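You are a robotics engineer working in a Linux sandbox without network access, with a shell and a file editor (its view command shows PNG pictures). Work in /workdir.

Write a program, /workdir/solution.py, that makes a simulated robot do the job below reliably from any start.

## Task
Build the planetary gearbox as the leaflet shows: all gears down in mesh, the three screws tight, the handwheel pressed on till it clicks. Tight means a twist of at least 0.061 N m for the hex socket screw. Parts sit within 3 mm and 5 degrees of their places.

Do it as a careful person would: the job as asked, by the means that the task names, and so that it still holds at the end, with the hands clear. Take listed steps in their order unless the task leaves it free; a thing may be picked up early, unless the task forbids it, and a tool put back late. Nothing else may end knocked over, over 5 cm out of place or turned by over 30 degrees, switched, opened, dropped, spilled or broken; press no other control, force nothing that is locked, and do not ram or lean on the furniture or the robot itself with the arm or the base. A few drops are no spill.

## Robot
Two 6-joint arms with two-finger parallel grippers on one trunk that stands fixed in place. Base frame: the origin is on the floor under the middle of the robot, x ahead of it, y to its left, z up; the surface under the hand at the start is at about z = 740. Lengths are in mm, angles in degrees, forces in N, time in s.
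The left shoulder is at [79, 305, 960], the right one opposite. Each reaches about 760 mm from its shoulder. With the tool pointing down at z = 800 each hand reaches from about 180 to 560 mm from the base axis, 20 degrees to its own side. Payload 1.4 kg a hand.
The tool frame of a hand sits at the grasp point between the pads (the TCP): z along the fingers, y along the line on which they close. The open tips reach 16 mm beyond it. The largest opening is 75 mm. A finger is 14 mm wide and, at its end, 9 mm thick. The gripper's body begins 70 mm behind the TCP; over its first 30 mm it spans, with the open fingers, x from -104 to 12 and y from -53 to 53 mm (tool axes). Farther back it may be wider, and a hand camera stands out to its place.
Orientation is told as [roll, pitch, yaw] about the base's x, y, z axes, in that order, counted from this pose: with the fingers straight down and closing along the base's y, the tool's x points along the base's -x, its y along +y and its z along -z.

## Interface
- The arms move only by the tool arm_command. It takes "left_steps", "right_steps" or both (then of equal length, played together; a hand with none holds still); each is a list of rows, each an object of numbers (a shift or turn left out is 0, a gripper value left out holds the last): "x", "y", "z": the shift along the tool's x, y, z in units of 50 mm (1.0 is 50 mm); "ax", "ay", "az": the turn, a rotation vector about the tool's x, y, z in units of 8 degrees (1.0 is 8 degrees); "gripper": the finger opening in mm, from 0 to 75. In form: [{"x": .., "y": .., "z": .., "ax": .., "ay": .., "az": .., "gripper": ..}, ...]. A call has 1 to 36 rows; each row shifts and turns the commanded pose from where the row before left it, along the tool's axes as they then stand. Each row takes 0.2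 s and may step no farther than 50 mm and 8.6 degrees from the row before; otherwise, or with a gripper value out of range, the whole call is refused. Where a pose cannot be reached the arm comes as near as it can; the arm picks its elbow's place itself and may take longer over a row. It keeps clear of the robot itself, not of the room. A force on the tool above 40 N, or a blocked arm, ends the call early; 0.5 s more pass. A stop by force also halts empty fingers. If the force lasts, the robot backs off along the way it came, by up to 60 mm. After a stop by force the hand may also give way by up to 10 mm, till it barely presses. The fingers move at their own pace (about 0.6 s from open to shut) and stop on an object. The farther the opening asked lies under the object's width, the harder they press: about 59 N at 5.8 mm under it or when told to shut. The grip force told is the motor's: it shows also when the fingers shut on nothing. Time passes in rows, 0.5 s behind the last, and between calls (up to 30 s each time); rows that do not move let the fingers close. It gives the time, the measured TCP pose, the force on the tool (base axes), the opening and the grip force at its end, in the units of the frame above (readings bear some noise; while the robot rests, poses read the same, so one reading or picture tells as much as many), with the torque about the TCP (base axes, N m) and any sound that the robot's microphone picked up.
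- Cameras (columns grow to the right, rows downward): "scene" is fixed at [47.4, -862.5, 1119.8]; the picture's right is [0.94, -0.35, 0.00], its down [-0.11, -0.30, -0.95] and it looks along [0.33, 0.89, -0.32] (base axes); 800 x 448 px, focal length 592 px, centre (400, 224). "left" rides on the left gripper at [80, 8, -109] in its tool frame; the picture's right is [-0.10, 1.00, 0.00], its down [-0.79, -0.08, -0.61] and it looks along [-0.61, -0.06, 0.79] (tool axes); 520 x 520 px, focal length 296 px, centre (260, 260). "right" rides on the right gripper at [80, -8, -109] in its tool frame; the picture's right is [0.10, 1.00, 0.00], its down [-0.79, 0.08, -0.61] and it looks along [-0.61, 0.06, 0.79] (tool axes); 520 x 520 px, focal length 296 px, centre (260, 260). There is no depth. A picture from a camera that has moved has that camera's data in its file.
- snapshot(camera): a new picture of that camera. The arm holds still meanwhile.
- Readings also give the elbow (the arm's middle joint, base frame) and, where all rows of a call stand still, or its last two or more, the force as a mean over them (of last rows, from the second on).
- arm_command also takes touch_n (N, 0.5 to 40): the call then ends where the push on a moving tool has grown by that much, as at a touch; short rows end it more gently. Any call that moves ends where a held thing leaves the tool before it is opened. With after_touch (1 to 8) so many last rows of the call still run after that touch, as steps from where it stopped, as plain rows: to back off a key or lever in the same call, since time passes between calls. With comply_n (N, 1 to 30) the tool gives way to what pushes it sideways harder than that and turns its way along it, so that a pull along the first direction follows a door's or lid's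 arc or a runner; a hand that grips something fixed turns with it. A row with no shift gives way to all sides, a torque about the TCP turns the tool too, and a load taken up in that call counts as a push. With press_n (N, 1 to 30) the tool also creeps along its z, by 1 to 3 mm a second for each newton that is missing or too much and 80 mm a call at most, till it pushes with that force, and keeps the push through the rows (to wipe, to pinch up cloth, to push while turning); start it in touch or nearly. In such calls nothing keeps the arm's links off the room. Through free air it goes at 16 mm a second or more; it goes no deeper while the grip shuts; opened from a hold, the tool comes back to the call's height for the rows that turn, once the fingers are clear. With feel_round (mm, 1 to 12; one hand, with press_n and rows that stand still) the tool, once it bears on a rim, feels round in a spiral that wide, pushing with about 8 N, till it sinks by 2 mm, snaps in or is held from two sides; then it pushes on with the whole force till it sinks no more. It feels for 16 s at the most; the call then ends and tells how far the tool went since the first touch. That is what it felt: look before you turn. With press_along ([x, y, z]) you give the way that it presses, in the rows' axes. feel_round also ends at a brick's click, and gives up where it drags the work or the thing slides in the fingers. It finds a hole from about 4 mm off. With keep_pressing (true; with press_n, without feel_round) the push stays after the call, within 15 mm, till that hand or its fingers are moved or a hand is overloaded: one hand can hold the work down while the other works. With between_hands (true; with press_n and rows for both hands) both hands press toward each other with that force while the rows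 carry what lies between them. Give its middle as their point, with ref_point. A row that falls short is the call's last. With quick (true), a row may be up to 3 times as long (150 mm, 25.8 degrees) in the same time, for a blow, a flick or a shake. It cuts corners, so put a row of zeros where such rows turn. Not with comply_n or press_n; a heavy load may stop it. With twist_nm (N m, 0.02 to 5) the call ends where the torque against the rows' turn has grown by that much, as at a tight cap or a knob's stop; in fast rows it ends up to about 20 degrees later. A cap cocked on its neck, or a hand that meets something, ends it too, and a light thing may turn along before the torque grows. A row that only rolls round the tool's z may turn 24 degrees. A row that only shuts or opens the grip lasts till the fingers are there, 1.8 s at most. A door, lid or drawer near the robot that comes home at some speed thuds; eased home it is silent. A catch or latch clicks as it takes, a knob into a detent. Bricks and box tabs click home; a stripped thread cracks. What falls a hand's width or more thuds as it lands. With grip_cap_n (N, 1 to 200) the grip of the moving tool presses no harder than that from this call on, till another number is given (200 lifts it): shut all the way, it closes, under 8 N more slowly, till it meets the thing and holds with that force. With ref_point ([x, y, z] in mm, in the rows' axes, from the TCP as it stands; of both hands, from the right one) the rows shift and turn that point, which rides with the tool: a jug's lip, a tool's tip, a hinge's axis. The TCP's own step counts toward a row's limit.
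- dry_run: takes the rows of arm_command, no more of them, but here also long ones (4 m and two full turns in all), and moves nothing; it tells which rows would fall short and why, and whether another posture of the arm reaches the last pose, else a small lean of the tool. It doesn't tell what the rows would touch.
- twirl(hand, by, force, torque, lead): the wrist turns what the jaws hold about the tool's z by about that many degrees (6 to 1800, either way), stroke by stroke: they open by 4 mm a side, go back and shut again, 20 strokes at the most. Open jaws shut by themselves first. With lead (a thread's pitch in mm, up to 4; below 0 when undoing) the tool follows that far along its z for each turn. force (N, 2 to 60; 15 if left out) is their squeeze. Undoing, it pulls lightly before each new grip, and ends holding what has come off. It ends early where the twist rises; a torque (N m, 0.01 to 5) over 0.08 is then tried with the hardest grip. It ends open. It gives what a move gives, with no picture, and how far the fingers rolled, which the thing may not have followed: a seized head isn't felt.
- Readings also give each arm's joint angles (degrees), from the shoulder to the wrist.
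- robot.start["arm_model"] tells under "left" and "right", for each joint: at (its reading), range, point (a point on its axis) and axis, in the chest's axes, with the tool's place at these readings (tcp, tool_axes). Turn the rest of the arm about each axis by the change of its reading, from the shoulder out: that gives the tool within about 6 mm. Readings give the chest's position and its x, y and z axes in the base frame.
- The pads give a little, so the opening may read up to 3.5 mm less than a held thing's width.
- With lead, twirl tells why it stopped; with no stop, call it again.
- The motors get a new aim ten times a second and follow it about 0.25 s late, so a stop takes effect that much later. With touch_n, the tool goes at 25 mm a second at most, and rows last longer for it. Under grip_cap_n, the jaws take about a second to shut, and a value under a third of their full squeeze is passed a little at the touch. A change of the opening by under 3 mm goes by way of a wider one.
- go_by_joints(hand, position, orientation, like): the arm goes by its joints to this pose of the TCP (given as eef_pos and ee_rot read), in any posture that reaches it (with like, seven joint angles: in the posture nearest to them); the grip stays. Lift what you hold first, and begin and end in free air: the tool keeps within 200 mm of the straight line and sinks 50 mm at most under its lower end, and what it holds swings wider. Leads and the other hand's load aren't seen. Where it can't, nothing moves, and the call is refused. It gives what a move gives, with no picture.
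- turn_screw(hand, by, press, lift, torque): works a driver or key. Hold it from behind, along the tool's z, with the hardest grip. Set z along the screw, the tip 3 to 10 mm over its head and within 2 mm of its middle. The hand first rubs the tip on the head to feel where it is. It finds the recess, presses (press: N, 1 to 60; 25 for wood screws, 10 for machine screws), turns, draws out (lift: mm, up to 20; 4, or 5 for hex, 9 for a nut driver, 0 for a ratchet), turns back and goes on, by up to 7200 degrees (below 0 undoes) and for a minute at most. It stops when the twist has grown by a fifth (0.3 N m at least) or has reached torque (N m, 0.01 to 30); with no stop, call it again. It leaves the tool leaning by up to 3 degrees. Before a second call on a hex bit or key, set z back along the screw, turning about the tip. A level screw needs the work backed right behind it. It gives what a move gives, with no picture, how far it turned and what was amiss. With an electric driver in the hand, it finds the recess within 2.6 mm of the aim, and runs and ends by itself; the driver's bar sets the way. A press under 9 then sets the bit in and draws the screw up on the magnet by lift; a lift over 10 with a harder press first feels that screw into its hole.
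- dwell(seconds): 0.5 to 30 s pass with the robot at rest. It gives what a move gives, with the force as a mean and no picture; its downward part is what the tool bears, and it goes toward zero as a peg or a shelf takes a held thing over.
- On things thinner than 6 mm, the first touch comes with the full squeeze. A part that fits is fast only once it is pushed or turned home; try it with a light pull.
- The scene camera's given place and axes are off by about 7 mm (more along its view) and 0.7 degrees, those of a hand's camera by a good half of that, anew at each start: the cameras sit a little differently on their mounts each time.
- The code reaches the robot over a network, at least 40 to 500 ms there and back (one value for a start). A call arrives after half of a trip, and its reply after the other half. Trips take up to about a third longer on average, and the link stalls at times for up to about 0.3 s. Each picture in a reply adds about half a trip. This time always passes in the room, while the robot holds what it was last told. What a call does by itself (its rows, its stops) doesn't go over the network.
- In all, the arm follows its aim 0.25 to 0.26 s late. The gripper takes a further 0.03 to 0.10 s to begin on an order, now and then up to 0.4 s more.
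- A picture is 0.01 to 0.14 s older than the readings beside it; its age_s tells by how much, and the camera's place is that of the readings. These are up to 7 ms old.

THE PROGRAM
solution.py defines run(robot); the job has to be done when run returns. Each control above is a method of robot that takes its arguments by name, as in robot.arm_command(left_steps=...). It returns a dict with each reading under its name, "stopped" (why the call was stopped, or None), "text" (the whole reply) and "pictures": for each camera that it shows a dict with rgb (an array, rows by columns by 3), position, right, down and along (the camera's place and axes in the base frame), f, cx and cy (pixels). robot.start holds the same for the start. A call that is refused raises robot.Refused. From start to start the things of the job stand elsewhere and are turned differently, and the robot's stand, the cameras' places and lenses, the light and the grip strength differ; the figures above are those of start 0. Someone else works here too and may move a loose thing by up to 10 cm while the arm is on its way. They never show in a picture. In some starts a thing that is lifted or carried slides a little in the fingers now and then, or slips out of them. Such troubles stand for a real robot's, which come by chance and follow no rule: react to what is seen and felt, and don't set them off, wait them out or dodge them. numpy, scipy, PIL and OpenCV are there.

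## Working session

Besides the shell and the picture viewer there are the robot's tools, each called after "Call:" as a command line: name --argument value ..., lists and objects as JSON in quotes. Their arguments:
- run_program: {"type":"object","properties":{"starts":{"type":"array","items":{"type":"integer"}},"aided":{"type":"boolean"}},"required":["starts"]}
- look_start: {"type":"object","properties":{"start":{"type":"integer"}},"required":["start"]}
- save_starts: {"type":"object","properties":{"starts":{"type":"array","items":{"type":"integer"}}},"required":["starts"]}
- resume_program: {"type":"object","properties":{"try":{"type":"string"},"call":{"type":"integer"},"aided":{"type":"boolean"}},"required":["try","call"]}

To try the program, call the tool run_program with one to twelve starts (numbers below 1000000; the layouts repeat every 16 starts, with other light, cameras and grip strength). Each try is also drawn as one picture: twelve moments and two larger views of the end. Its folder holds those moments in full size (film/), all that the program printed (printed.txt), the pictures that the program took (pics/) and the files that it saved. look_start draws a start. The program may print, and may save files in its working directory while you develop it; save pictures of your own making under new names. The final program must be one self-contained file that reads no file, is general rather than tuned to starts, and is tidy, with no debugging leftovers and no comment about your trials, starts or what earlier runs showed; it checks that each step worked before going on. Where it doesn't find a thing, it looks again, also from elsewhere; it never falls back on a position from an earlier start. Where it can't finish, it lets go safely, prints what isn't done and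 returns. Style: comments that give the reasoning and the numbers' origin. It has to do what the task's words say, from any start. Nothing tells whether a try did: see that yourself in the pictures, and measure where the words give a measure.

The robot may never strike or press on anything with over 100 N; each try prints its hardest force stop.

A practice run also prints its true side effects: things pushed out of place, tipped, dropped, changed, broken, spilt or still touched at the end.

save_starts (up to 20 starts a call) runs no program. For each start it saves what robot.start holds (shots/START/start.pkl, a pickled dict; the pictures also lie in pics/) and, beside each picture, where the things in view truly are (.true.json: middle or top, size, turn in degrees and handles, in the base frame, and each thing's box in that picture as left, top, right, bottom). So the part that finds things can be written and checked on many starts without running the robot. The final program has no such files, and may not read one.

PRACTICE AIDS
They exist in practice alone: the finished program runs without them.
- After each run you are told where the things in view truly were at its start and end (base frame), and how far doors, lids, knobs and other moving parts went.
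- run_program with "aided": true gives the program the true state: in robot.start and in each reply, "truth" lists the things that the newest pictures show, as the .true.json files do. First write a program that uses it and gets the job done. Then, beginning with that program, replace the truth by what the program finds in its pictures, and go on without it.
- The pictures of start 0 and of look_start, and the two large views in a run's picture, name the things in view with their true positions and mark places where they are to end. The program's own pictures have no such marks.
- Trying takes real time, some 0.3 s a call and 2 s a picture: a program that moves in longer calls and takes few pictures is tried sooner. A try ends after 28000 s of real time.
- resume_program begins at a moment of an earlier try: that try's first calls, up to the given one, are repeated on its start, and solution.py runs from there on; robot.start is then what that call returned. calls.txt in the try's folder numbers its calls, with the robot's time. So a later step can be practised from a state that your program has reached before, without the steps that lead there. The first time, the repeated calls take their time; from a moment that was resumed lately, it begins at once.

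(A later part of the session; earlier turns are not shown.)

```bash
cd /workdir && cat src/20_view.py
```

```text
# ---------------------------------------------------------------- pictures

def camera_mount(side):
    """The hand camera in the tool frame as the description gives it (axes: right, down, along)."""
    axes = np.array([[0.0975 * side, 0.9952, 0.0], [-0.787, 0.077 * side, -0.612], [-0.6092, 0.0597 * side, 0.7908]])
    return Pose([80.0, -8.0 * side, -109.0], Rotation.from_matrix(axes.T).as_matrix())


# A finger's outline as its camera sees it: x, distance from the pad's face, z (measured in pictures).
FINGER_OUTLINE = np.array([[-20.61, 0.15, -1.23], [-4.64, 0.0, 15.72], [5.51, 0.09, 16.0],
                           [6.07, 2.66, 16.86], [6.18, 7.56, -10.99], [6.49, 10.21, -18.13]])
FINGER_ROOT = np.array([[7.0, 25.0, -53.0], [7.0, 0.0, -66.0], [-100.0, 0.0, -66.0], [-62.0, 0.0, -38.0]])
BODY_EDGE = np.array([[9.0, -66.0, -54.0], [9.0, 66.0, -54.0], [25.0, 50.0, -125.0], [25.0, -50.0, -125.0]])


def blur(image, sigma):
    return cv2.GaussianBlur(image, (0, 0), sigma)


def ramp(value, low, high):
    """0 at low, 1 at high, straight in between."""
    return np.clip((value - low) / (high - low), 0, 1)


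def sample(image, pixels):
    return map_coordinates(image, [pixels[..., 1], pixels[..., 0]], order=1, mode="constant", cval=np.nan)


def edge_search(image, pixels, normals, reach):
    """The steepest rise in brightness along each normal: where it is, and how steep."""
    steps = np.arange(-reach - 1, reach + 1.01, 0.5)
    profile = sample(image, pixels[:, None] + normals[:, None] * steps[:, None])
    rise = profile[:, 2:] - profile[:, :-2]
    outside = np.isnan(rise).any(1)
    rise, steps = np.nan_to_num(rise), steps[1:-1]
    best = np.clip(np.argmax(rise, 1), 1, len(steps) - 2)
    a, b, c = (rise[np.arange(len(best)), best + k] for k in (-1, 0, 1))
    offset = steps[best] + 0.5 * np.clip(0.5 * (a - c) / np.minimum(a - 2 * b + c, -1e-6), -1, 1)
    return pixels + normals * offset[:, None], np.where(outside, 0, b)


def peak(scores):
    """Column, row (with fractions) and height of the highest score."""
    row, column = np.unravel_index(np.argmax(scores[1:-1, 1:-1]), scores[1:-1, 1:-1].shape)
    row, column = row + 1, column + 1

    def vertex(a, b, c):
        return float(np.clip(0.5 * (a - c) / min(a - 2 * b + c, -1e-9), -1, 1))
    return (column + vertex(*scores[row, column - 1:column + 2]),
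            row + vertex(*scores[row - 1:row + 2, column]), float(scores[row, column]))


class View:
    """A hand camera's picture. Its pose comes from the joint readings and the hand's calibration."""

    def __init__(self, hand, picture):
        self.hand = hand
        self.rgb = picture["rgb"].astype(np.float32)
        self.size = np.array(self.rgb.shape[1::-1])
        self.focal = picture["f"]
        self.centre = np.array([picture["cx"], picture["cy"]]) - 0.5        # pixel centres count from 0
        axes = Rotation.from_matrix(np.array([picture[key] for key in ("right", "down", "along")]).T)
        told = Pose(picture["position"], axes.as_matrix())
        self.q = inverse(told @ camera_mount(hand.side).inverse(), hand.side)
        self.opening = hand.opening
        self.update()

    def update(self):
        """Take over the hand's present calibration."""
        self.tool = self.hand.true_pose(self.q)
        self.camera = self.tool @ self.hand.mount
        self.free = np.ones(self.rgb.shape[:2], np.uint8)
        self.blank(self.free, self.tool.at(BODY_EDGE))
        for sign in (1, -1):
            finger = (np.vstack([FINGER_OUTLINE, FINGER_ROOT]) + [0, self.opening / 2, 0]) * [1, sign, 1]
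            self.blank(self.free, self.tool.at(finger[:6]))
            self.blank(self.free, self.tool.at(finger[[0, 4, 5, 6, 7, 8, 9]]))
        self.free = cv2.erode(self.free, np.ones((5, 5), np.uint8))

    def project(self, points, camera=None):
        camera = camera or self.camera
        local = (np.asarray(points, float) - camera.p) @ camera.R
        return local[..., :2] / np.maximum(local[..., 2:], 1.0) * self.focal + self.centre

    def locate(self, pixels, z):
        """Where the rays through these pixels meet the level plane at height z."""
        offsets = (np.asarray(pixels, float) - self.centre) / self.focal
        rays = np.concatenate([offsets, np.ones_like(offsets[..., :1])], -1) @ self.camera.R.T
        return self.camera.p + rays * ((z - self.camera.p[2]) / np.minimum(rays[..., 2:], -1e-3))

    def scale(self, point):
        """Pixels per mm at a point."""
        return self.focal / max((point - self.camera.p) @ self.camera.R[:, 2], 1.0)

    def blank(self, mask, points):
        """Clear the mask behind the convex hull of the points."""
        pixels = np.clip(self.project(points), -4000, 4000)
        cv2.fillConvexPoly(mask, cv2.convexHull(np.rint(pixels).astype(np.int32)), 0)

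    def free_of(self, solids):
        """The part of the picture that neither the gripper nor one of these convex solids hides."""
        mask = self.free.copy()
        for points in solids:
            self.blank(mask, points)
        return mask

    def shows(self, points, mask=None):
        mask = self.free if mask is None else mask
        return np.nan_to_num(sample(mask.astype(np.float32), self.project(np.atleast_2d(points)))) > 0.99

    def from_above(self, image, pose, half, step):
        """The picture as it falls on the x-y plane of a pose; columns go along x, rows along y."""
        ticks = np.arange(-round(half / step), round(half / step) + 1) * step
        x, y = np.meshgrid(ticks, ticks)
        pixels = self.project(pose.at(np.dstack([x, y, 0 * x]))).astype(np.float32)
        return cv2.remap(image, pixels[..., 0], pixels[..., 1], cv2.INTER_LINEAR)

    def find_pattern(self, image, pose, pattern, reach, step):
        """Best place, within reach of a pose and in its plane, for a pattern sampled at this step."""
        patch = self.from_above(image, pose, len(pattern) // 2 * step + reach, step)
        scores = cv2.matchTemplate(patch, pattern, cv2.TM_CCOEFF_NORMED)
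        column, row, score = peak(np.nan_to_num(scores))
        middle = (len(scores) - 1) / 2
        return pose.at([(column - middle) * step, (row - middle) * step, 0]), score


def ring_pattern(levels, half, step, soft=0.5):
    """Concentric rings: levels is a list of (outer radius, brightness), from the inside out."""
    ticks = np.arange(-round(half / step), round(half / step) + 1) * step
    radius = np.hypot(*np.meshgrid(ticks, ticks))
    pattern = np.full(radius.shape, float(levels[0][1]))
    for (edge, inner), (_, outer) in zip(levels, levels[1:]):
        pattern += (outer - inner) * ramp(radius, edge - soft / 2, edge + soft / 2)
    return pattern.astype(np.float32)


# ---------------------------------------------------------------- the base
# Measured in pictures: a disc of 132 x 10 mm with a bevelled edge, three hollow posts 30 mm from
# its middle that end 28 mm above the bench. The base's own frame lies on the bench, x through a post.
DISC_RADIUS, DISC_TOP, POST_CIRCLE, POST_TOP = 66.0, 10.0, 30.0, 28.0
POST_ANGLES = (0.0, 120.0, 240.0)
DISC_RIMS = np.vstack([circle(65.9, 0, 120), circle(65.9, 9.2, 120), circle(65.1, DISC_TOP, 120)])
POST_PATTERN = ring_pattern([(2.1, 0.3), (3.4, 1), (99, 0)], 4.35, 0.15)


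def outline(view, pose, points):
    """The points on the outline of a convex part, their pixels, and the outward normals there."""
    pixels = view.project(pose.at(points))
    order = cv2.convexHull(pixels.astype(np.float32), returnPoints=False)[:, 0]
    pixels = pixels[order]
    along = np.roll(pixels, -1, 0) - pixels
    along /= np.maximum(np.linalg.norm(along, axis=1, keepdims=True), 1e-9)
    along += np.roll(along, 1, 0)
    normals = along[:, ::-1] * [1, -1] / np.maximum(np.linalg.norm(along, axis=1, keepdims=True), 1e-9)
    return points[order], pixels, normals * np.sign(np.sum(normals * (pixels - pixels.mean(0))))


def post_tops(view, base, mask):
    """The bright rings on top of the posts that show: (point on the base, pixel) each."""
    grey = view.rgb[..., :2].mean(2)
    found = []
    for angle in POST_ANGLES:
        top = polar(POST_CIRCLE, angle, POST_TOP)
        if view.shows(base.at(top + circle(4.0, 0, 8)), mask).all():
            place, score = view.find_pattern(grey, base @ Pose(top), POST_PATTERN, 1.8, 0.15)
            if score > 0.45:
                found.append((top, view.project(place)))
    return found


def base_yaw(view, base, mask):
    """The turn of the base at which three bright rings lie where its posts should end."""
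    step = 0.5
    patch = view.from_above(view.rgb[..., :2].mean(2), base @ Pose([0, 0, POST_TOP]), 40, step)
    pattern = ring_pattern([(2.1, 0.3), (3.4, 1), (99, 0)], 4.5, step)
    scores = cv2.dilate(cv2.matchTemplate(patch, pattern - pattern.mean(), cv2.TM_CCORR), np.ones((3, 3)))
    angles = np.arange(0, 360.0, 0.5)
    tops = polar(POST_CIRCLE, angles, POST_TOP)
    along = sample(scores, tops[:, :2] / step + (len(scores) - 1) / 2) * view.shows(base.at(tops), mask)
    return angles[np.argmax(blur(along.reshape(3, -1).sum(0)[None], 2))]


def fit_base(view, base, hidden=(), doubt=4.0, tilt_doubt=0.3, posts=True, find_yaw=False):
    """The base's pose in this view, from its dark rim against the wood and from its posts.

    doubt is how far off (mm) the given pose may be. None when the picture does not bear it out.
    """
    mask = cv2.erode(view.free_of(hidden), np.ones((5, 5), np.uint8))
    red = blur(view.rgb[..., 0], 0.6)
    warmth = blur(view.rgb[..., 0] - view.rgb[..., 2], 1.2)
    reach, reaches = doubt * view.scale(base.p), [2, 2]
    while reaches[0] < reach:
        reaches.insert(0, reaches[0] * 1.8)
    guess, tops = base, []
    for count, reach in enumerate(reaches):
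        points, pixels, normals = outline(view, base, DISC_RIMS)
        edges, rise = edge_search(warmth if reach > 4 else red, pixels, normals, reach)
        open_view = view.shows(base.at(points), mask) & (rise > 0)
        if open_view.sum() < 25:
            return None
        good = open_view & (rise > 0.3 * np.median(rise[open_view]))
        if posts and count == len(reaches) - 1:
            if find_yaw:
                base = guess = base @ Pose([0, 0, 0], rz(base_yaw(view, base, mask)))
                return fit_base(view, base, hidden, 0, tilt_doubt)
            tops = post_tops(view, base, mask)

        def misfit(x):
            pose = base.moved(x[:3], x[3:])
            rim = np.sum((view.project(pose.at(points[good])) - edges[good]) * normals[good], 1)
            marks = [2 * (view.project(pose.at(top)) - pixel) for top, pixel in tops]
            turned = turn_vector(pose.R @ guess.R.T)[2]
            return np.concatenate([rim, *marks, pose.R[:2, 2] * 57.3 / tilt_doubt * reach / 4, [turned * 0.1]])
        fit = least_squares(misfit, np.zeros(6), loss="soft_l1" if reach < 3 else "cauchy", f_scale=reach / 10)
        base = base.moved(fit.x[:3], fit.x[3:])
    close = np.abs(fit.fun[:good.sum()]) < 0.6
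    if close.sum() < max(22, 0.55 * open_view.sum()):
        return None
    base.rim_points, base.posts_seen = int(close.sum()), len(tops)
    return base


def spot_base(view, near=None):
    """Middle of the grey disc in a view, and how well it stands out from the wood."""
    red, blue = view.rgb[..., 0] + 8, view.rgb[..., 2] + 8
    grey = (blue > 0.82 * red) & (red < 1.1 * np.percentile(red, 75))
    signs = np.where(grey, 1.0, -1.0).astype(np.float32) * view.free
    if near is None:
        near, reach = view.locate(view.centre - [0, 90], TABLE), 260
    else:
        reach = 50
    plane, step = Pose([near[0], near[1], TABLE + DISC_TOP]), 3.0
    pattern = ring_pattern([(60, 1), (71, 0), (86, -1.5), (999, 0)], 87, step)
    scores = cv2.matchTemplate(view.from_above(signs, plane, 87 + reach, step), pattern, cv2.TM_CCORR)
    column, row, score = peak(scores / np.abs(pattern).sum())
    middle = (len(scores) - 1) / 2
    return Pose(plane.at([(column - middle) * step, (row - middle) * step, -DISC_TOP])), score


# ------------------------------------------------------------- calibration

def finger_points(opening):
    """Points along both fingers' outlines in the tool frame, and the outline's direction at each."""
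    points, directions = [], []
    for sign in (1, -1):
        corners = (FINGER_OUTLINE + [0, opening / 2, 0]) * [1, sign, 1]
        for start, end, count in zip(corners, corners[1:], (10, 6, 2, 10, 6)):
            shares = np.linspace(0.2, 0.8, count) if count > 2 else np.array([0.4, 0.6])
            points.append(start + shares[:, None] * (end - start))
            directions.append(np.tile(sign * (end - start), (count, 1)))
    return np.vstack(points), np.vstack(directions)


def finger_edges(views):
    """Where the open fingers' outlines lie in these views of one hand: points, pixels and normals.

    The fingers keep their place in the picture while the bench goes by, so the median picture shows
    them dark on an even ground.
    """
    view = views[0]
    image = blur(np.median([v.rgb[..., 0] for v in views], 0).astype(np.float32), 0.7)
    points, directions = finger_points(np.mean([v.opening for v in views]))
    mount = camera_mount(view.hand.side)
    along = view.project(points + 0.01 * directions, mount) - view.project(points, mount)
    normals = along[:, ::-1] * [1, -1] / np.linalg.norm(along, axis=1, keepdims=True)
    coarse = blur(np.log(image + 10), 2)
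    ticks = np.arange(-14, 14.1, 2)                 # the mounts differ by up to about 10 mm
    shifts = np.stack(np.meshgrid(ticks, ticks, ticks), -1).reshape(-1, 3)
    pixels = view.project(points - shifts[:, None], mount)
    contrast = np.mean(sample(coarse, pixels + 2.5 * normals) - sample(coarse, pixels - 2.5 * normals), 1)
    shift = shifts[np.nanargmax(contrast)]
    for reach in (5, 3, 2):
        edges, rise = edge_search(image, view.project(points - shift, mount), normals, reach)
        good = rise > 0.3 * np.median(rise)
        shift = least_squares(lambda x: np.sum((view.project(points - x, mount) - edges) * normals, 1)[good],
                              shift, loss="soft_l1", f_scale=0.3).x
    return points[good], edges[good], normals[good]


def calibrate(hands, base):
    """Fit each arm's joint offsets and camera mount, and the base's place, to all that was seen.

    The expected spreads: joint readings 1.5 degrees, mounts 4 mm and 0.3 degrees (from the
    description); play in the joints leaves 1 mm and 0.2 degrees in each sighting of the base.
    """
    spread = np.array([1.5] * 6 + [4.0] * 3 + [0.3] * 3)

    def unpack(x):
        for k, hand in enumerate(hands):
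            own = x[3 + 12 * k:15 + 12 * k]
            hand.offsets, hand.mount = own[:6], camera_mount(hand.side).moved(own[6:9], own[9:])
        return base.moved([x[0], x[1], 0], [0, 0, x[2]])

    def misfit(x):
        moved = unpack(x)
        parts = [x[:3] / 100, x[3:] / np.tile(spread, len(hands))]
        for hand in hands:
            view, (points, edges, normals) = hand.fingers
            parts.append(np.sum((view.project(points, hand.mount) - edges) * normals, 1) / 0.5)
            for q, seen in hand.sightings:
                pose = hand.true_pose(q) @ hand.mount @ seen
                error = turn_vector(pose.R @ rz(-wrap(pose.yaw - moved.yaw, 120) + pose.yaw - moved.yaw).T
                                    @ moved.R.T)
                weight = min(1.0, 200 / np.linalg.norm(seen.p))
                parts += [(pose.p - moved.p) * weight, error / 0.2 * weight]
        return np.concatenate(parts)
    fit = least_squares(misfit, np.zeros(3 + 12 * len(hands)), loss="soft_l1", f_scale=1.5)
    return unpack(fit.x)
```

```bash
cd /workdir && cat src/40_hand.py; cat dev/t1.py; cat dev/fr.py; cat dev/zoom.py dev/mont.py; ls runs; ls dev
```

```text
# ---------------------------------------------------------------- the arms
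# Friction makes each joint stop short of its command (degrees, measured from the readings).
TRAIL_DOWN = np.array([0.0, 0.85, 0.25, -0.25, 0.0, 0.0])       # on a straight way down
SWING_FRICTION = 0.3            # of the first joint, either way
SWING_PLAY = 0.17               # its gear's play to either side, which the readings do not show
STIFFNESS = 0.38                # N for each mm that the command lies below what the tool touches


class Hand:
    """One arm. Poses given to and by it are true ones: the readings, corrected by the calibration."""

    def __init__(self, robot, name):
        self.robot, self.name = robot, name
        self.side = 1 if name == "right" else -1
        self.offsets, self.mount = np.zeros(6), camera_mount(self.side)
        self.fingers, self.sightings = None, []
        self.q, self.play = None, 0.0
        self.read(robot.start)
        self.aim = self.q.copy()            # the commanded joint angles
        self.aim_known = True

    def read(self, reply):
        self.reply = reply
        axes = Rotation.from_euler("xyz", reply[self.name + "_ee_rot"], degrees=True).as_matrix() @ DOWN
        q = inverse(Pose(reply[self.name + "_eef_pos"], axes), self.side)
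        if q is None:
            q = np.delete(reply[self.name + "_joint angles"], 2)
        if self.q is not None:
            self.play = np.clip(self.play + q[0] - self.q[0], -SWING_PLAY, SWING_PLAY)
        self.q = q
        self.opening = reply[self.name + "_opening"]
        self.force = np.array(reply[self.name + "_force"])
        return reply

    def true_pose(self, q):
        return forward(q + self.offsets, self.side)

    @property
    def pose(self):
        return self.true_pose(self.q)

    def joints(self, pose):
        """The readings at which the tool truly has this pose, or None."""
        q = inverse(pose, self.side)
        return None if q is None else q - self.offsets

    def outward(self, place):
        """The yaw at which the camera lies between this place and the arm's first axis."""
        return heading(place - shoulder(self.side))

    def look(self):
        return View(self, self.robot.snapshot(camera=self.name)["pictures"][self.name])

    def send(self, aims, grip=None, **options):
        """Command these joint angles one row each, in as many calls as it takes."""
        for first in range(0, len(aims), 36):
            rows, last = [], forward(self.aim, self.side)
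            for aim in aims[first:first + 36]:
                pose = forward(aim, self.side)
                shift, turned = last.R.T @ (pose.p - last.p) / 50, turn_vector(last.R.T @ pose.R) / 8
                rows.append(dict(zip(("x", "y", "z", "ax", "ay", "az"), map(float, [*shift, *turned]))))
                if grip is not None:
                    rows[-1]["gripper"] = float(grip)
                last, self.aim = pose, np.array(aim)
            reply = self.read(self.robot.arm_command(**{self.name + "_steps": rows}, **options))
            if reply["stopped"] or "short" in reply["text"] or "press_n" in options:
                self.lose_aim()
                break
        return reply

    def lose_aim(self):
        """The robot has set its commanded pose itself, to somewhere near the present one."""
        self.aim, self.aim_known = self.q.copy(), False

    def reset_aim(self):
        """Make the commanded pose a known one again; only in free air."""
        if self.aim_known:
            return
        pose = forward(self.q, self.side)
        angles = Rotation.from_matrix(pose.R @ DOWN).as_euler("xyz", degrees=True)
        try:
            self.aim = self.q.copy()
            self.read(self.robot.go_by_joints(hand=self.name, position=pose.p.tolist(), orientation=angles.tolist(),
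                                              like=np.insert(self.q, 2, 0).tolist()))
            self.aim_known = True
        except self.robot.Refused:
            pass

    def rows_to(self, start, goal, step):
        """Joint angles on the way from one set to another, at most step mm and 8 degrees apart."""
        a, b = forward(start, self.side), forward(goal, self.side)
        way = [forward(start + (goal - start) * share, self.side) for share in np.linspace(0, 1, 9)]
        length = 8 * max(np.linalg.norm(u.p - v.p) for u, v in zip(way, way[1:]))
        angle = 8 * max(np.linalg.norm(turn_vector(u.R.T @ v.R)) for u, v in zip(way, way[1:]))
        count = int(np.ceil(max(length / step, angle / 8, 1)))
        aims = []
        for share in np.arange(1, count + 1) / count:
            q = start + (goal - start) * share
            pose = forward(q, self.side)
            # Joint space never leaves the reach; short ways are made straight, long ones level.
            straight = a.p + (b.p - a.p) * share
            place = straight if flat(b.p - a.p) < 60 else np.append(pose.p[:2], straight[2])
            better = inverse(Pose(place, pose.R), self.side)
            aims.append(better if leeway(better) > 0 else q)
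        return aims

    def go(self, *poses, step=30.0, grip=None, rest=1):
        """Move through these poses; friction leaves the tool up to about 8 mm short."""
        aims = [self.aim]
        for pose in poses:
            goal = self.joints(pose)
            if leeway(goal) < -2:
                raise Trouble("a place is out of reach")
            aims += self.rows_to(aims[-1], np.clip(goal, LOWEST, HIGHEST), step)
        return self.send(aims[1:] + [aims[-1]] * rest, grip)

    def set_grip(self, opening, **options):
        return self.send([self.aim], opening, **options)

    def shifted(self, q, shift):
        """Joint angles that move the tool by shift, with the last two joints and the pitch kept."""
        start = self.true_pose(q).p
        ways = np.array([[1, 0, 0, 0, 0, 0], [0, 1, 0, -1, 0, 0], [0, 0, 1, -1, 0, 0]], float)
        for _ in range(4):
            here = self.true_pose(q).p
            slopes = np.array([self.true_pose(q + 0.01 * way).p - here for way in ways]).T * 100
            q = q + np.clip(np.linalg.lstsq(slopes, start + shift - here, rcond=0.02)[0], -15, 15) @ ways
        return q

    def sink(self, shift, push=0.0, step=4.0, fresh=False, grip=None, rest=1):
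        """Move by a shift that leads mainly down, and there press with push (N) on what is in the way.

        Only on a steady way down is the joints' trailing the same each time, so all fine corrections
        are made on the way down. fresh tells that the last move was of another kind.
        """
        goal = self.shifted(self.q, np.asarray(shift, float))
        aim = self.aim.copy()
        aim[1:4] = goal[1:4] + (TRAIL_DOWN if fresh else self.aim - self.q)[1:4]
        # The first joint stands still on the way down and has to be brought over its friction and play.
        swing = goal[0] - self.q[0]
        aim[0] = self.q[0]
        if abs(swing) > 0.03:
            aim[0] += swing + np.sign(swing) * (SWING_FRICTION + SWING_PLAY) - self.play
        start = np.concatenate([aim[:1], self.aim[1:]])
        aims = self.rows_to(start, aim, step)
        if push:
            aims += self.rows_to(aim, self.shifted(aim, -UP * push / STIFFNESS), step)
        return self.send(aims + aims[-1:] * rest, grip)

    def rise(self, height, step=12.0, grip=None):
        """Go straight up from where the tool stands (it ends about 8 mm lower than told)."""
        level = self.aim.copy()
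        level[:4] = self.q[:4]
        aims = self.rows_to(self.aim, level, 15.0)
        return self.send(aims + self.rows_to(level, self.shifted(level, UP * height), step), grip)

from sol import *
import pickle,glob,time
np.set_printoptions(suppress=True,linewidth=200,precision=2)
class FR:
    def __init__(s,r): s.start=r
ims=[]
for f in sorted(glob.glob('/workdir/runs/006_start*/log.pkl')):
    L=pickle.load(open(f,'rb'));tb=[t for l in L for t in l['truth'] if t['name']=='gearbox base'][0]
    o=f[-10:-8]+' '
    for i,l in enumerate(L):
        h=Hand(FR(l['r']),l['h']);v=View(h,l['pic'])
        b,sc=spot_base(v);e=flat(b.p-tb['centre'])
        if sc>.45 or e<40:
            fb=fit_base(v,b,doubt=10,tilt_doubt=3,find_yaw=True)
            o+=f"[{i} {sc:.2f} e{e:.0f} "+('-' if fb is None else f"{fb.rim_points},{fb.posts_seen},y{wrap(fb.yaw-tb['yaw']-90,120):.0f},t{slant(fb.R):.1f}")+'] '
        if f[-10:-8] in('24','19') and i in(0,3,8,10):
            im=v.rgb.copy();im[v.free==0,0]+=80;ims.append(np.clip(im,0,255).astype(np.uint8)[::-1,::-1,::-1])
    print(o)
cv2.imwrite('/workdir/view/a.png',cv2.resize(np.vstack([np.hstack(ims[:4]),np.hstack(ims[4:])]),None,fx=.6,fy=.6))
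from arm1 import *
from geo1 import ringpos
def basefit(p,base):
    c=np.array(base['centre']);R,t,r,P=rimfit(p,c,h=10,Ws=(35,25,12,6,3,2,2));gray=p['rgb'].mean(2).astype(np.float32)
    M=np.vstack([circle(c,65.9,740,120),circle(c,65.9,749.2,120),circle(c,65.1,750,120)])
    P,n=hull(R,t,M);uv=proj(R,t,P);d,g=edges(cv2.GaussianBlur(p['rgb'][...,0].astype(np.float32),(0,0),.6),uv,n,2);m=(g>.3*np.median(g))&(abs(d)<1)
    e=(uv+n*d[:,None])[m];P=P[m];n=n[m];Q=[];U=[]
    for k in range(3):
        a=np.radians(base['yaw']+90+120*k);q0=np.array([c[0]+30*np.cos(a),c[1]+30*np.sin(a),768])
        q,sc=ringpos(gray,R,t,q0,2.1,3.4)
        if sc>12: Q.append(q0);U.append(proj(R,t,q))
    def f(x):
        a=move(R,t,x,c);return np.r_[np.sum((proj(*a,P)-e)*n,1)*.6,(proj(*a,np.array(Q))-U).ravel()]
    return move(R,t,least_squares(f,np.zeros(6),loss='soft_l1',f_scale=.2,x_scale='jac').x,c)
s=sys.argv[1]
L=pickle.load(open(f'/workdir/runs/007_start{s}/log.pkl','rb'));h='right';last=None;q0=L[2]['qc'];off=None
for l in L:
    r=l['r'];q=ik(r[h+'_eef_pos'],rpy2R(r[h+'_ee_rot']),h);tr=''
    if l['pic'] is not None:
        Rc,t=basefit(l['pic'],l['base']);R=Rc.T@CAM[h][1];qt=ik(t-R@CAM[h][0],R,h);qr=readq(dict(pic=l['pic'],h=h))
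        if off is None: off=qt-qr
        pt,Rt=fk(qt-off,h);pr,Rr=fk(qr,h);tr=(qt-off-qr),pt-pr
    if l['tag'][0]=='j':
        j=l['tag'][1]
        if j!=last: print('\njoint',j,end=': ');last=j
        print(f"{l['tag'][2]:.2f}>{six(r,h)[j]-q0[j]:.1f}/{q[j]-q0[j]:.2f}"+(f"[{tr[0][j]:.2f}]" if tr!='' else ''),end='  ')
    else:
        p=fk(l['qc'],h)[0]
        print('\n',l['tag'],'lag',l['qc']-q,'dp',np.array(r[h+'_eef_pos'])-p,'z',r[h+'_eef_pos'][2],'F',r[h+'_force'],*(tr[1:] if tr!='' else ''),end='')
import sys,cv2,numpy as np
# usage: zoom.py out cols size  file:cx:cy:w ...   (coordinates in the picture turned by 180 degrees)
out,cols,S=sys.argv[1],int(sys.argv[2]),int(sys.argv[3])
ims=[]
for a in sys.argv[4:]:
    f,cx,cy,w=a.split(':');w=int(w)
    im=cv2.imread(f)
    if 'scene' not in f: im=np.ascontiguousarray(im[::-1,::-1])
    im=cv2.getRectSubPix(im,(w,w),(float(cx),float(cy)))
    ims.append(cv2.resize(im,(S,S),interpolation=cv2.INTER_CUBIC))
while len(ims)%cols: ims.append(np.zeros_like(ims[0]))
cv2.imwrite(out,np.vstack([np.hstack(ims[i:i+cols]) for i in range(0,len(ims),cols)]))
import sys,cv2,numpy as np,os
# usage: mont.py out cols scale files...
out,cols,sc=sys.argv[1],int(sys.argv[2]),float(sys.argv[3])
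ims=[]
for f in sys.argv[4:]:
    im=cv2.imread(f); im=cv2.resize(im,None,fx=sc,fy=sc,interpolation=cv2.INTER_CUBIC if sc>1 else cv2.INTER_AREA)
    cv2.putText(im,os.path.basename(f)[:-4],(5,18),0,0.55,(0,255,255),2); ims.append(im)
h=max(i.shape[0] for i in ims);w=max(i.shape[1] for i in ims)
ims=[cv2.copyMakeBorder(i,0,h-i.shape[0],0,w-i.shape[1],0) for i in ims]
while len(ims)%cols: ims.append(np.zeros_like(ims[0]))
cv2.imwrite(out,np.vstack([np.hstack(ims[i:i+cols]) for i in range(0,len(ims),cols)]))
002_start1
003_start1
004_start1
005_start10
005_start5
005_start7
006_start16
006_start17
006_start18
006_start19
006_start20
006_start21
006_start22
006_start23
006_start24
006_start25
006_start27
006_start28
007_start17
007_start20
D.pkl
D2.pkl
arm1.py
build.sh
fing.py
fr.py
geo1.py
geo2.py
geo3.py
kin.py
lib0.py
mont.py
sheet.py
sol.py
t1.py
vis0.py
zoom.py
```

View /workdir/start0/pics/000_scene.png

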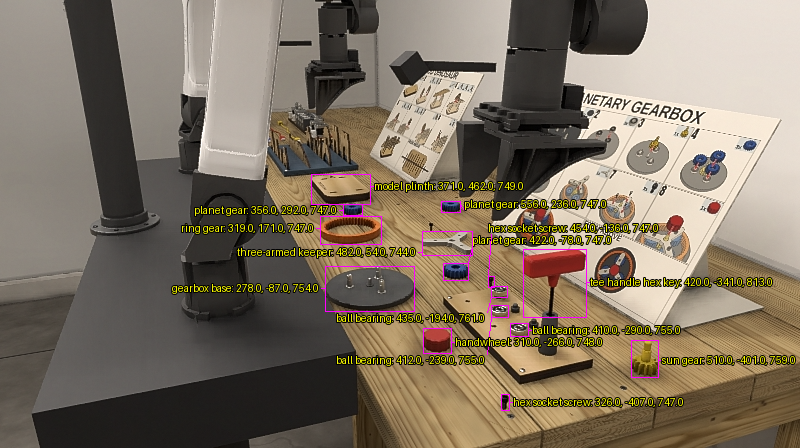

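```bash
cd /workdir && python3 -c "
import json,glob
for s in range(16):
    T={}
    for f in glob.glob(f'shots/{s}/pics/*.true.json')+glob.glob(f'shots/{s}/*.true.json'):
        d=json.load(open(f))
        d=d if isinstance(d,list) else d.get('things',d)
        for t in d:
            T[(t['name'],tuple(t.get('centre',t.get('top',[]))))]=t
    print(s,' | '.join(f\"{k[0].replace('gearbox ','')[:9]} {k[1][0]},{k[1][1]}\" for k in sorted(T)))
    if s==0:
        for k in sorted(T): print(T[k])
"; ls runs/004_start1/pics
```

```text
0 ball bear 410.0,-290.0 | ball bear 412.0,-239.0 | ball bear 435.0,-194.0 | base 278.0,-87.0 | handwheel 310.0,-266.0 | hex socke 326.0,-407.0 | hex socke 454.0,-136.0 | hex socke 467.0,129.0 | model pli 371.0,462.0 | planet ge 356.0,292.0 | planet ge 422.0,-78.0 | planet ge 556.0,236.0 | ring gear 319.0,171.0 | sun gear 510.0,-401.0 | tee handl 420.0,-341.0 | three-arm 482.0,54.0
{'name': 'ball bearing', 'centre': [410.0, -290.0, 755.0], 'size': [22.0, 22.0, 7.0], 'yaw': -114.0, 'tilt': 0, 'foot_top_z': [752.0, 759.0]}
{'name': 'ball bearing', 'centre': [412.0, -239.0, 755.0], 'size': [22.0, 22.0, 7.0], 'yaw': -126.0, 'tilt': 0, 'foot_top_z': [752.0, 759.0]}
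{'name': 'ball bearing', 'centre': [435.0, -194.0, 761.0], 'size': [22.0, 22.0, 7.0], 'yaw': -90.0, 'tilt': 0, 'foot_top_z': [758.0, 765.0]}
{'name': 'gearbox base', 'centre': [278.0, -87.0, 754.0], 'size': [132.0, 132.0, 28.0], 'yaw': -42.0, 'tilt': 0, 'foot_top_z': [740.0, 768.0]}
{'name': 'handwheel', 'centre': [310.0, -266.0, 748.0], 'size': [34.0, 34.0, 16.0], 'yaw': 153.0, 'tilt': 0, 'foot_top_z': [740.0, 756.0]}
{'name': 'hex socket screw', 'centre': [326.0, -407.0, 747.0], 'size': [8.0, 8.0, 15.0], 'yaw': 27.0, 'tilt': 0, 'foot_top_z': [740.0, 755.0]}
{'name': 'hex socket screw', 'centre': [454.0, -136.0, 747.0], 'size': [8.0, 8.0, 15.0], 'yaw': 66.0, 'tilt': 0, 'foot_top_z': [740.0, 755.0]}
{'name': 'hex socket screw', 'centre': [467.0, 129.0, 747.0], 'size': [8.0, 8.0, 15.0], 'yaw': -154.0, 'tilt': 0, 'foot_top_z': [740.0, 755.0], 'box': [79, 274, 88, 284]}
{'name': 'model plinth', 'centre': [371.0, 462.0, 749.0], 'size': [190.0, 104.0, 18.0], 'yaw': -90.0, 'tilt': 0, 'foot_top_z': [740.0, 758.0], 'box': [243, 127, 422, 234]}
{'name': 'planet gear', 'centre': [356.0, 292.0, 747.0], 'size': [39.0, 39.0, 14.0], 'yaw': -170.0, 'tilt': 0, 'foot_top_z': [740.0, 754.0], 'box': [160, 171, 197, 207]}
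{'name': 'planet gear', 'centre': [422.0, -78.0, 747.0], 'size': [39.0, 39.0, 14.0], 'yaw': 123.0, 'tilt': 0, 'foot_top_z': [740.0, 754.0]}
{'name': 'planet gear', 'centre': [556.0, 236.0, 747.0], 'size': [39.0, 39.0, 14.0], 'yaw': 148.0, 'tilt': 0, 'foot_top_z': [740.0, 754.0]}
{'name': 'ring gear', 'centre': [319.0, 171.0, 747.0], 'size': [114.0, 114.0, 15.0], 'yaw': -108.0, 'tilt': 0, 'foot_top_z': [740.0, 755.0], 'box': [0, 110, 117, 220]}
{'name': 'sun gear', 'centre': [510.0, -401.0, 759.0], 'size': [27.0, 27.0, 38.0], 'yaw': 83.0, 'tilt': 0, 'foot_top_z': [740.0, 778.0]}
{'name': 'tee handle hex key', 'centre': [420.0, -341.0, 813.0], 'size': [72.0, 20.0, 122.0], 'yaw': 0.0, 'tilt': 1, 'foot_top_z': [751.0, 875.0]}
{'name': 'three-armed keeper', 'centre': [482.0, 54.0, 744.0], 'size': [96.0, 85.0, 8.0], 'yaw': -51.0, 'tilt': 0, 'foot_top_z': [740.0, 748.0], 'box': [0, 254, 70, 308]}
1 ball bear 457.0,-285.0 | ball bear 470.0,-350.0 | ball bear 485.0,-244.0 | base 408.0,-127.0 | handwheel 327.0,-299.0 | hex socke 379.0,-247.0 | hex socke 461.0,-450.0 | hex socke 530.0,-140.0 | planet ge 379.0,258.0 | planet ge 534.0,137.0 | planet ge 575.0,200.0 | planetary 711.0,-130.0 | ring gear 350.0,53.0 | sun gear 543.0,-255.0 | tee handl 470.0,-391.0 | three-arm 502.0,5.0
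2 ball bear 492.0,-281.0 | ball bear 519.0,-346.0 | ball bear 534.0,-263.0 | base 445.0,-137.0 | handwheel 405.0,-303.0 | hex socke 538.0,-165.0 | hex socke 666.0,-362.0 | model pli 471.0,412.0 | planet ge 486.0,143.0 | planet ge 512.0,58.0 | planet ge 537.0,231.0 | ring gear 390.0,73.0 | sun gear 340.0,-68.0 | tee handl 520.0,-391.0 | three-arm 586.0,-40.0
3 ball bear 445.0,-86.0 | ball bear 485.0,-136.0 | ball bear 485.0,-90.0 | base 382.0,57.0 | handwheel 327.0,-63.0 | hex socke 288.0,8.0 | hex socke 451.0,165.0 | hex socke 550.0,1.0 | model pli 421.0,612.0 | planet ge 355.0,392.0 | planet ge 544.0,347.0 | planet ge 598.0,418.0 | ring gear 340.0,233.0 | sun gear 487.0,59.0 | tee handl 470.0,-191.0 | three-arm 537.0,163.0
4 ball bear 413.0,-334.0 | ball bear 418.0,-291.0 | ball bear 435.0,-244.0 | base 302.0,-154.0 | handwheel 456.0,-165.0 | hex socke 340.0,-352.0 | hex socke 443.0,-65.0 | hex socke 511.0,-242.0 | planet ge 261.0,249.0 | planet ge 504.0,79.0 | planet ge 550.0,215.0 | planetary 680.0,-58.0 | ring gear 298.0,99.0 | sun gear 298.0,-375.0 | tee handl 420.0,-391.0 | three-arm 476.0,-40.0
5 ball bear 390.0,-193.0 | ball bear 411.0,-146.0 | ball bear 438.0,-222.0 | base 308.0,-25.0 | handwheel 511.0,-239.0 | hex socke 404.0,55.0 | hex socke 467.0,-134.0 | planet ge 410.0,268.0 | planet ge 453.0,345.0 | planet ge 464.0,69.0 | planetary 689.0,-50.0 | ring gear 300.0,152.0 | sun gear 287.0,-231.0 | tee handl 420.0,-291.0 | three-arm 469.0,-33.0
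6 ball bear 396.0,-297.0 | ball bear 406.0,-245.0 | ball bear 418.0,-203.0 | base 269.0,-142.0 | handwheel 328.0,-379.0 | hex socke 388.0,4.0 | hex socke 426.0,24.0 | hex socke 538.0,-246.0 | planet ge 376.0,229.0 | planet ge 402.0,-102.0 | planet ge 536.0,209.0 | planetary 671.0,-143.0 | ring gear 289.0,75.0 | sun gear 532.0,-136.0 | tee handl 420.0,-341.0 | three-arm 481.0,13.0
7 ball bear 444.0,-111.0 | ball bear 467.0,-197.0 | ball bear 485.0,-140.0 | base 352.0,19.0 | handwheel 387.0,-266.0 | hex socke 486.0,281.0 | hex socke 558.0,-78.0 | planet ge 364.0,316.0 | planet ge 477.0,331.0 | planet ge 534.0,25.0 | planetary 721.0,165.0 | ring gear 382.0,194.0 | sun gear 338.0,-89.0 | tee handl 470.0,-241.0 | three-arm 526.0,148.0
8 ball bear 346.0,-318.0 | ball bear 370.0,-251.0 | ball bear 385.0,-336.0 | base 245.0,-238.0 | handwheel 202.0,-366.0 | hex socke 311.0,-80.0 | hex socke 450.0,-166.0 | hex socke 467.0,-214.0 | planet ge 272.0,252.0 | planet ge 308.0,165.0 | planet ge 475.0,100.0 | planetary 626.0,-64.0 | ring gear 256.0,20.0 | sun gear 434.0,-316.0 | tee handl 370.0,-391.0 | three-arm 443.0,-18.0
9 ball bear 500.0,-336.0 | ball bear 516.0,-293.0 | ball bear 535.0,-244.0 | base 436.0,-134.0 | handwheel 693.0,-379.0 | hex socke 422.0,-247.0 | hex socke 536.0,-5.0 | hex socke 591.0,26.0 | model pli 471.0,412.0 | planet ge 434.0,167.0 | planet ge 543.0,133.0 | planet ge 561.0,264.0 | ring gear 447.0,21.0 | sun gear 387.0,-312.0 | tee handl 520.0,-391.0 | three-arm 604.0,-146.0
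10 ball bear 444.0,-246.0 | ball bear 445.0,-171.0 | ball bear 485.0,-144.0 | base 345.0,2.0 | handwheel 591.0,-221.0 | hex socke 346.0,-234.0 | hex socke 403.0,-305.0 | hex socke 461.0,-82.0 | planet ge 449.0,290.0 | planet ge 470.0,52.0 | planet ge 482.0,156.0 | planetary 713.0,133.0 | ring gear 349.0,157.0 | sun gear 335.0,-302.0 | three-arm 352.0,-152.0
11 ball bear 495.0,-143.0 | ball bear 505.0,-198.0 | ball bear 538.0,-111.0 | base 411.0,16.0 | handwheel 608.0,-85.0 | hex socke 345.0,-221.0 | hex socke 505.0,108.0 | hex socke 593.0,-216.0 | model pli 471.0,562.0 | planet ge 384.0,309.0 | planet ge 492.0,357.0 | planet ge 555.0,213.0 | ring gear 403.0,170.0 | sun gear 433.0,-115.0 | tee handl 520.0,-241.0 | three-arm 597.0,78.0
12 ball bear 515.0,-197.0 | ball bear 518.0,-144.0 | ball bear 521.0,-92.0 | base 431.0,49.0 | handwheel 359.0,-124.0 | hex socke 440.0,-148.0 | hex socke 451.0,-186.0 | hex socke 536.0,4.0 | planet ge 545.0,327.0 | planet ge 580.0,238.0 | planet ge 593.0,-2.0 | planetary 744.0,76.0 | ring gear 425.0,328.0 | sun gear 453.0,185.0 | tee handl 520.0,-241.0 | three-arm 567.0,115.0
13 ball bear 464.0,-241.0 | ball bear 470.0,-301.0 | ball bear 485.0,-194.0 | base 384.0,-102.0 | handwheel 302.0,-298.0 | hex socke 343.0,-9.0 | hex socke 507.0,-57.0 | hex socke 508.0,-94.0 | planet ge 331.0,252.0 | planet ge 399.0,260.0 | planet ge 480.0,190.0 | planetary 739.0,-110.0 | ring gear 347.0,137.0 | sun gear 390.0,-227.0 | tee handl 470.0,-341.0 | three-arm 516.0,41.0
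14 ball bear 446.0,-277.0 | ball bear 485.0,-240.0 | ball bear 485.0,-194.0 | base 346.0,-159.0 | handwheel 319.0,-288.0 | hex socke 406.0,-10.0 | hex socke 524.0,-287.0 | hex socke 560.0,-257.0 | planet ge 311.0,249.0 | planet ge 331.0,-31.0 | planet ge 466.0,31.0 | planetary 737.0,-93.0 | ring gear 345.0,128.0 | sun gear 532.0,-215.0 | tee handl 470.0,-341.0 | three-arm 512.0,-90.0
15 ball bear 440.0,-100.0 | ball bear 462.0,-171.0 | ball bear 485.0,-94.0 | base 357.0,29.0 | handwheel 543.0,-86.0 | hex socke 323.0,-126.0 | hex socke 481.0,29.0 | hex socke 485.0,-12.0 | model pli 421.0,562.0 | planet ge 392.0,382.0 | planet ge 487.0,241.0 | planet ge 522.0,312.0 | ring gear 346.0,238.0 | sun gear 305.0,-275.0 | tee handl 470.0,-241.0 | three-arm 517.0,115.0
000_left.json
000_left.png
000_right.json
000_right.png
000_scene.json
000_scene.png
003_right.json
003_right.png
006_right.json
006_right.png
008_right.json
008_right.png
010_right.json
010_right.png
012_right.json
012_right.png
015_right.json
015_right.png
017_right.json
017_right.png
019_right.json
019_right.png
021_right.json
021_right.png
024_right.json
024_right.png
026_right.json
026_right.png
029_right.json
029_right.png
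032_right.json
032_right.png
037_right.json
037_right.png
041_right.json
041_right.png
043_right.json
043_right.png
048_right.json
048_right.png
054_left.json
054_left.png
057_left.json
057_left.png
```

```bash
cd /workdir && python3 - <<'E'
import cv2,numpy as np,glob
fs=sorted(glob.glob('runs/004_start1/pics/*.png'))[3:]
ims=[]
for f in fs:
    im=cv2.imread(f)[::-1,::-1].copy(); im=cv2.resize(im,(330,330),interpolation=cv2.INTER_AREA); cv2.putText(im,f[-13:-4],(5,18),0,.55,(0,255,255),2); ims.append(im)
while len(ims)%5: ims.append(0*ims[0])
cv2.imwrite('view/a.png',np.vstack([np.hstack(ims[i:i+5]) for i in range(0,len(ims),5)]))
E
```

```text
(no output)
```

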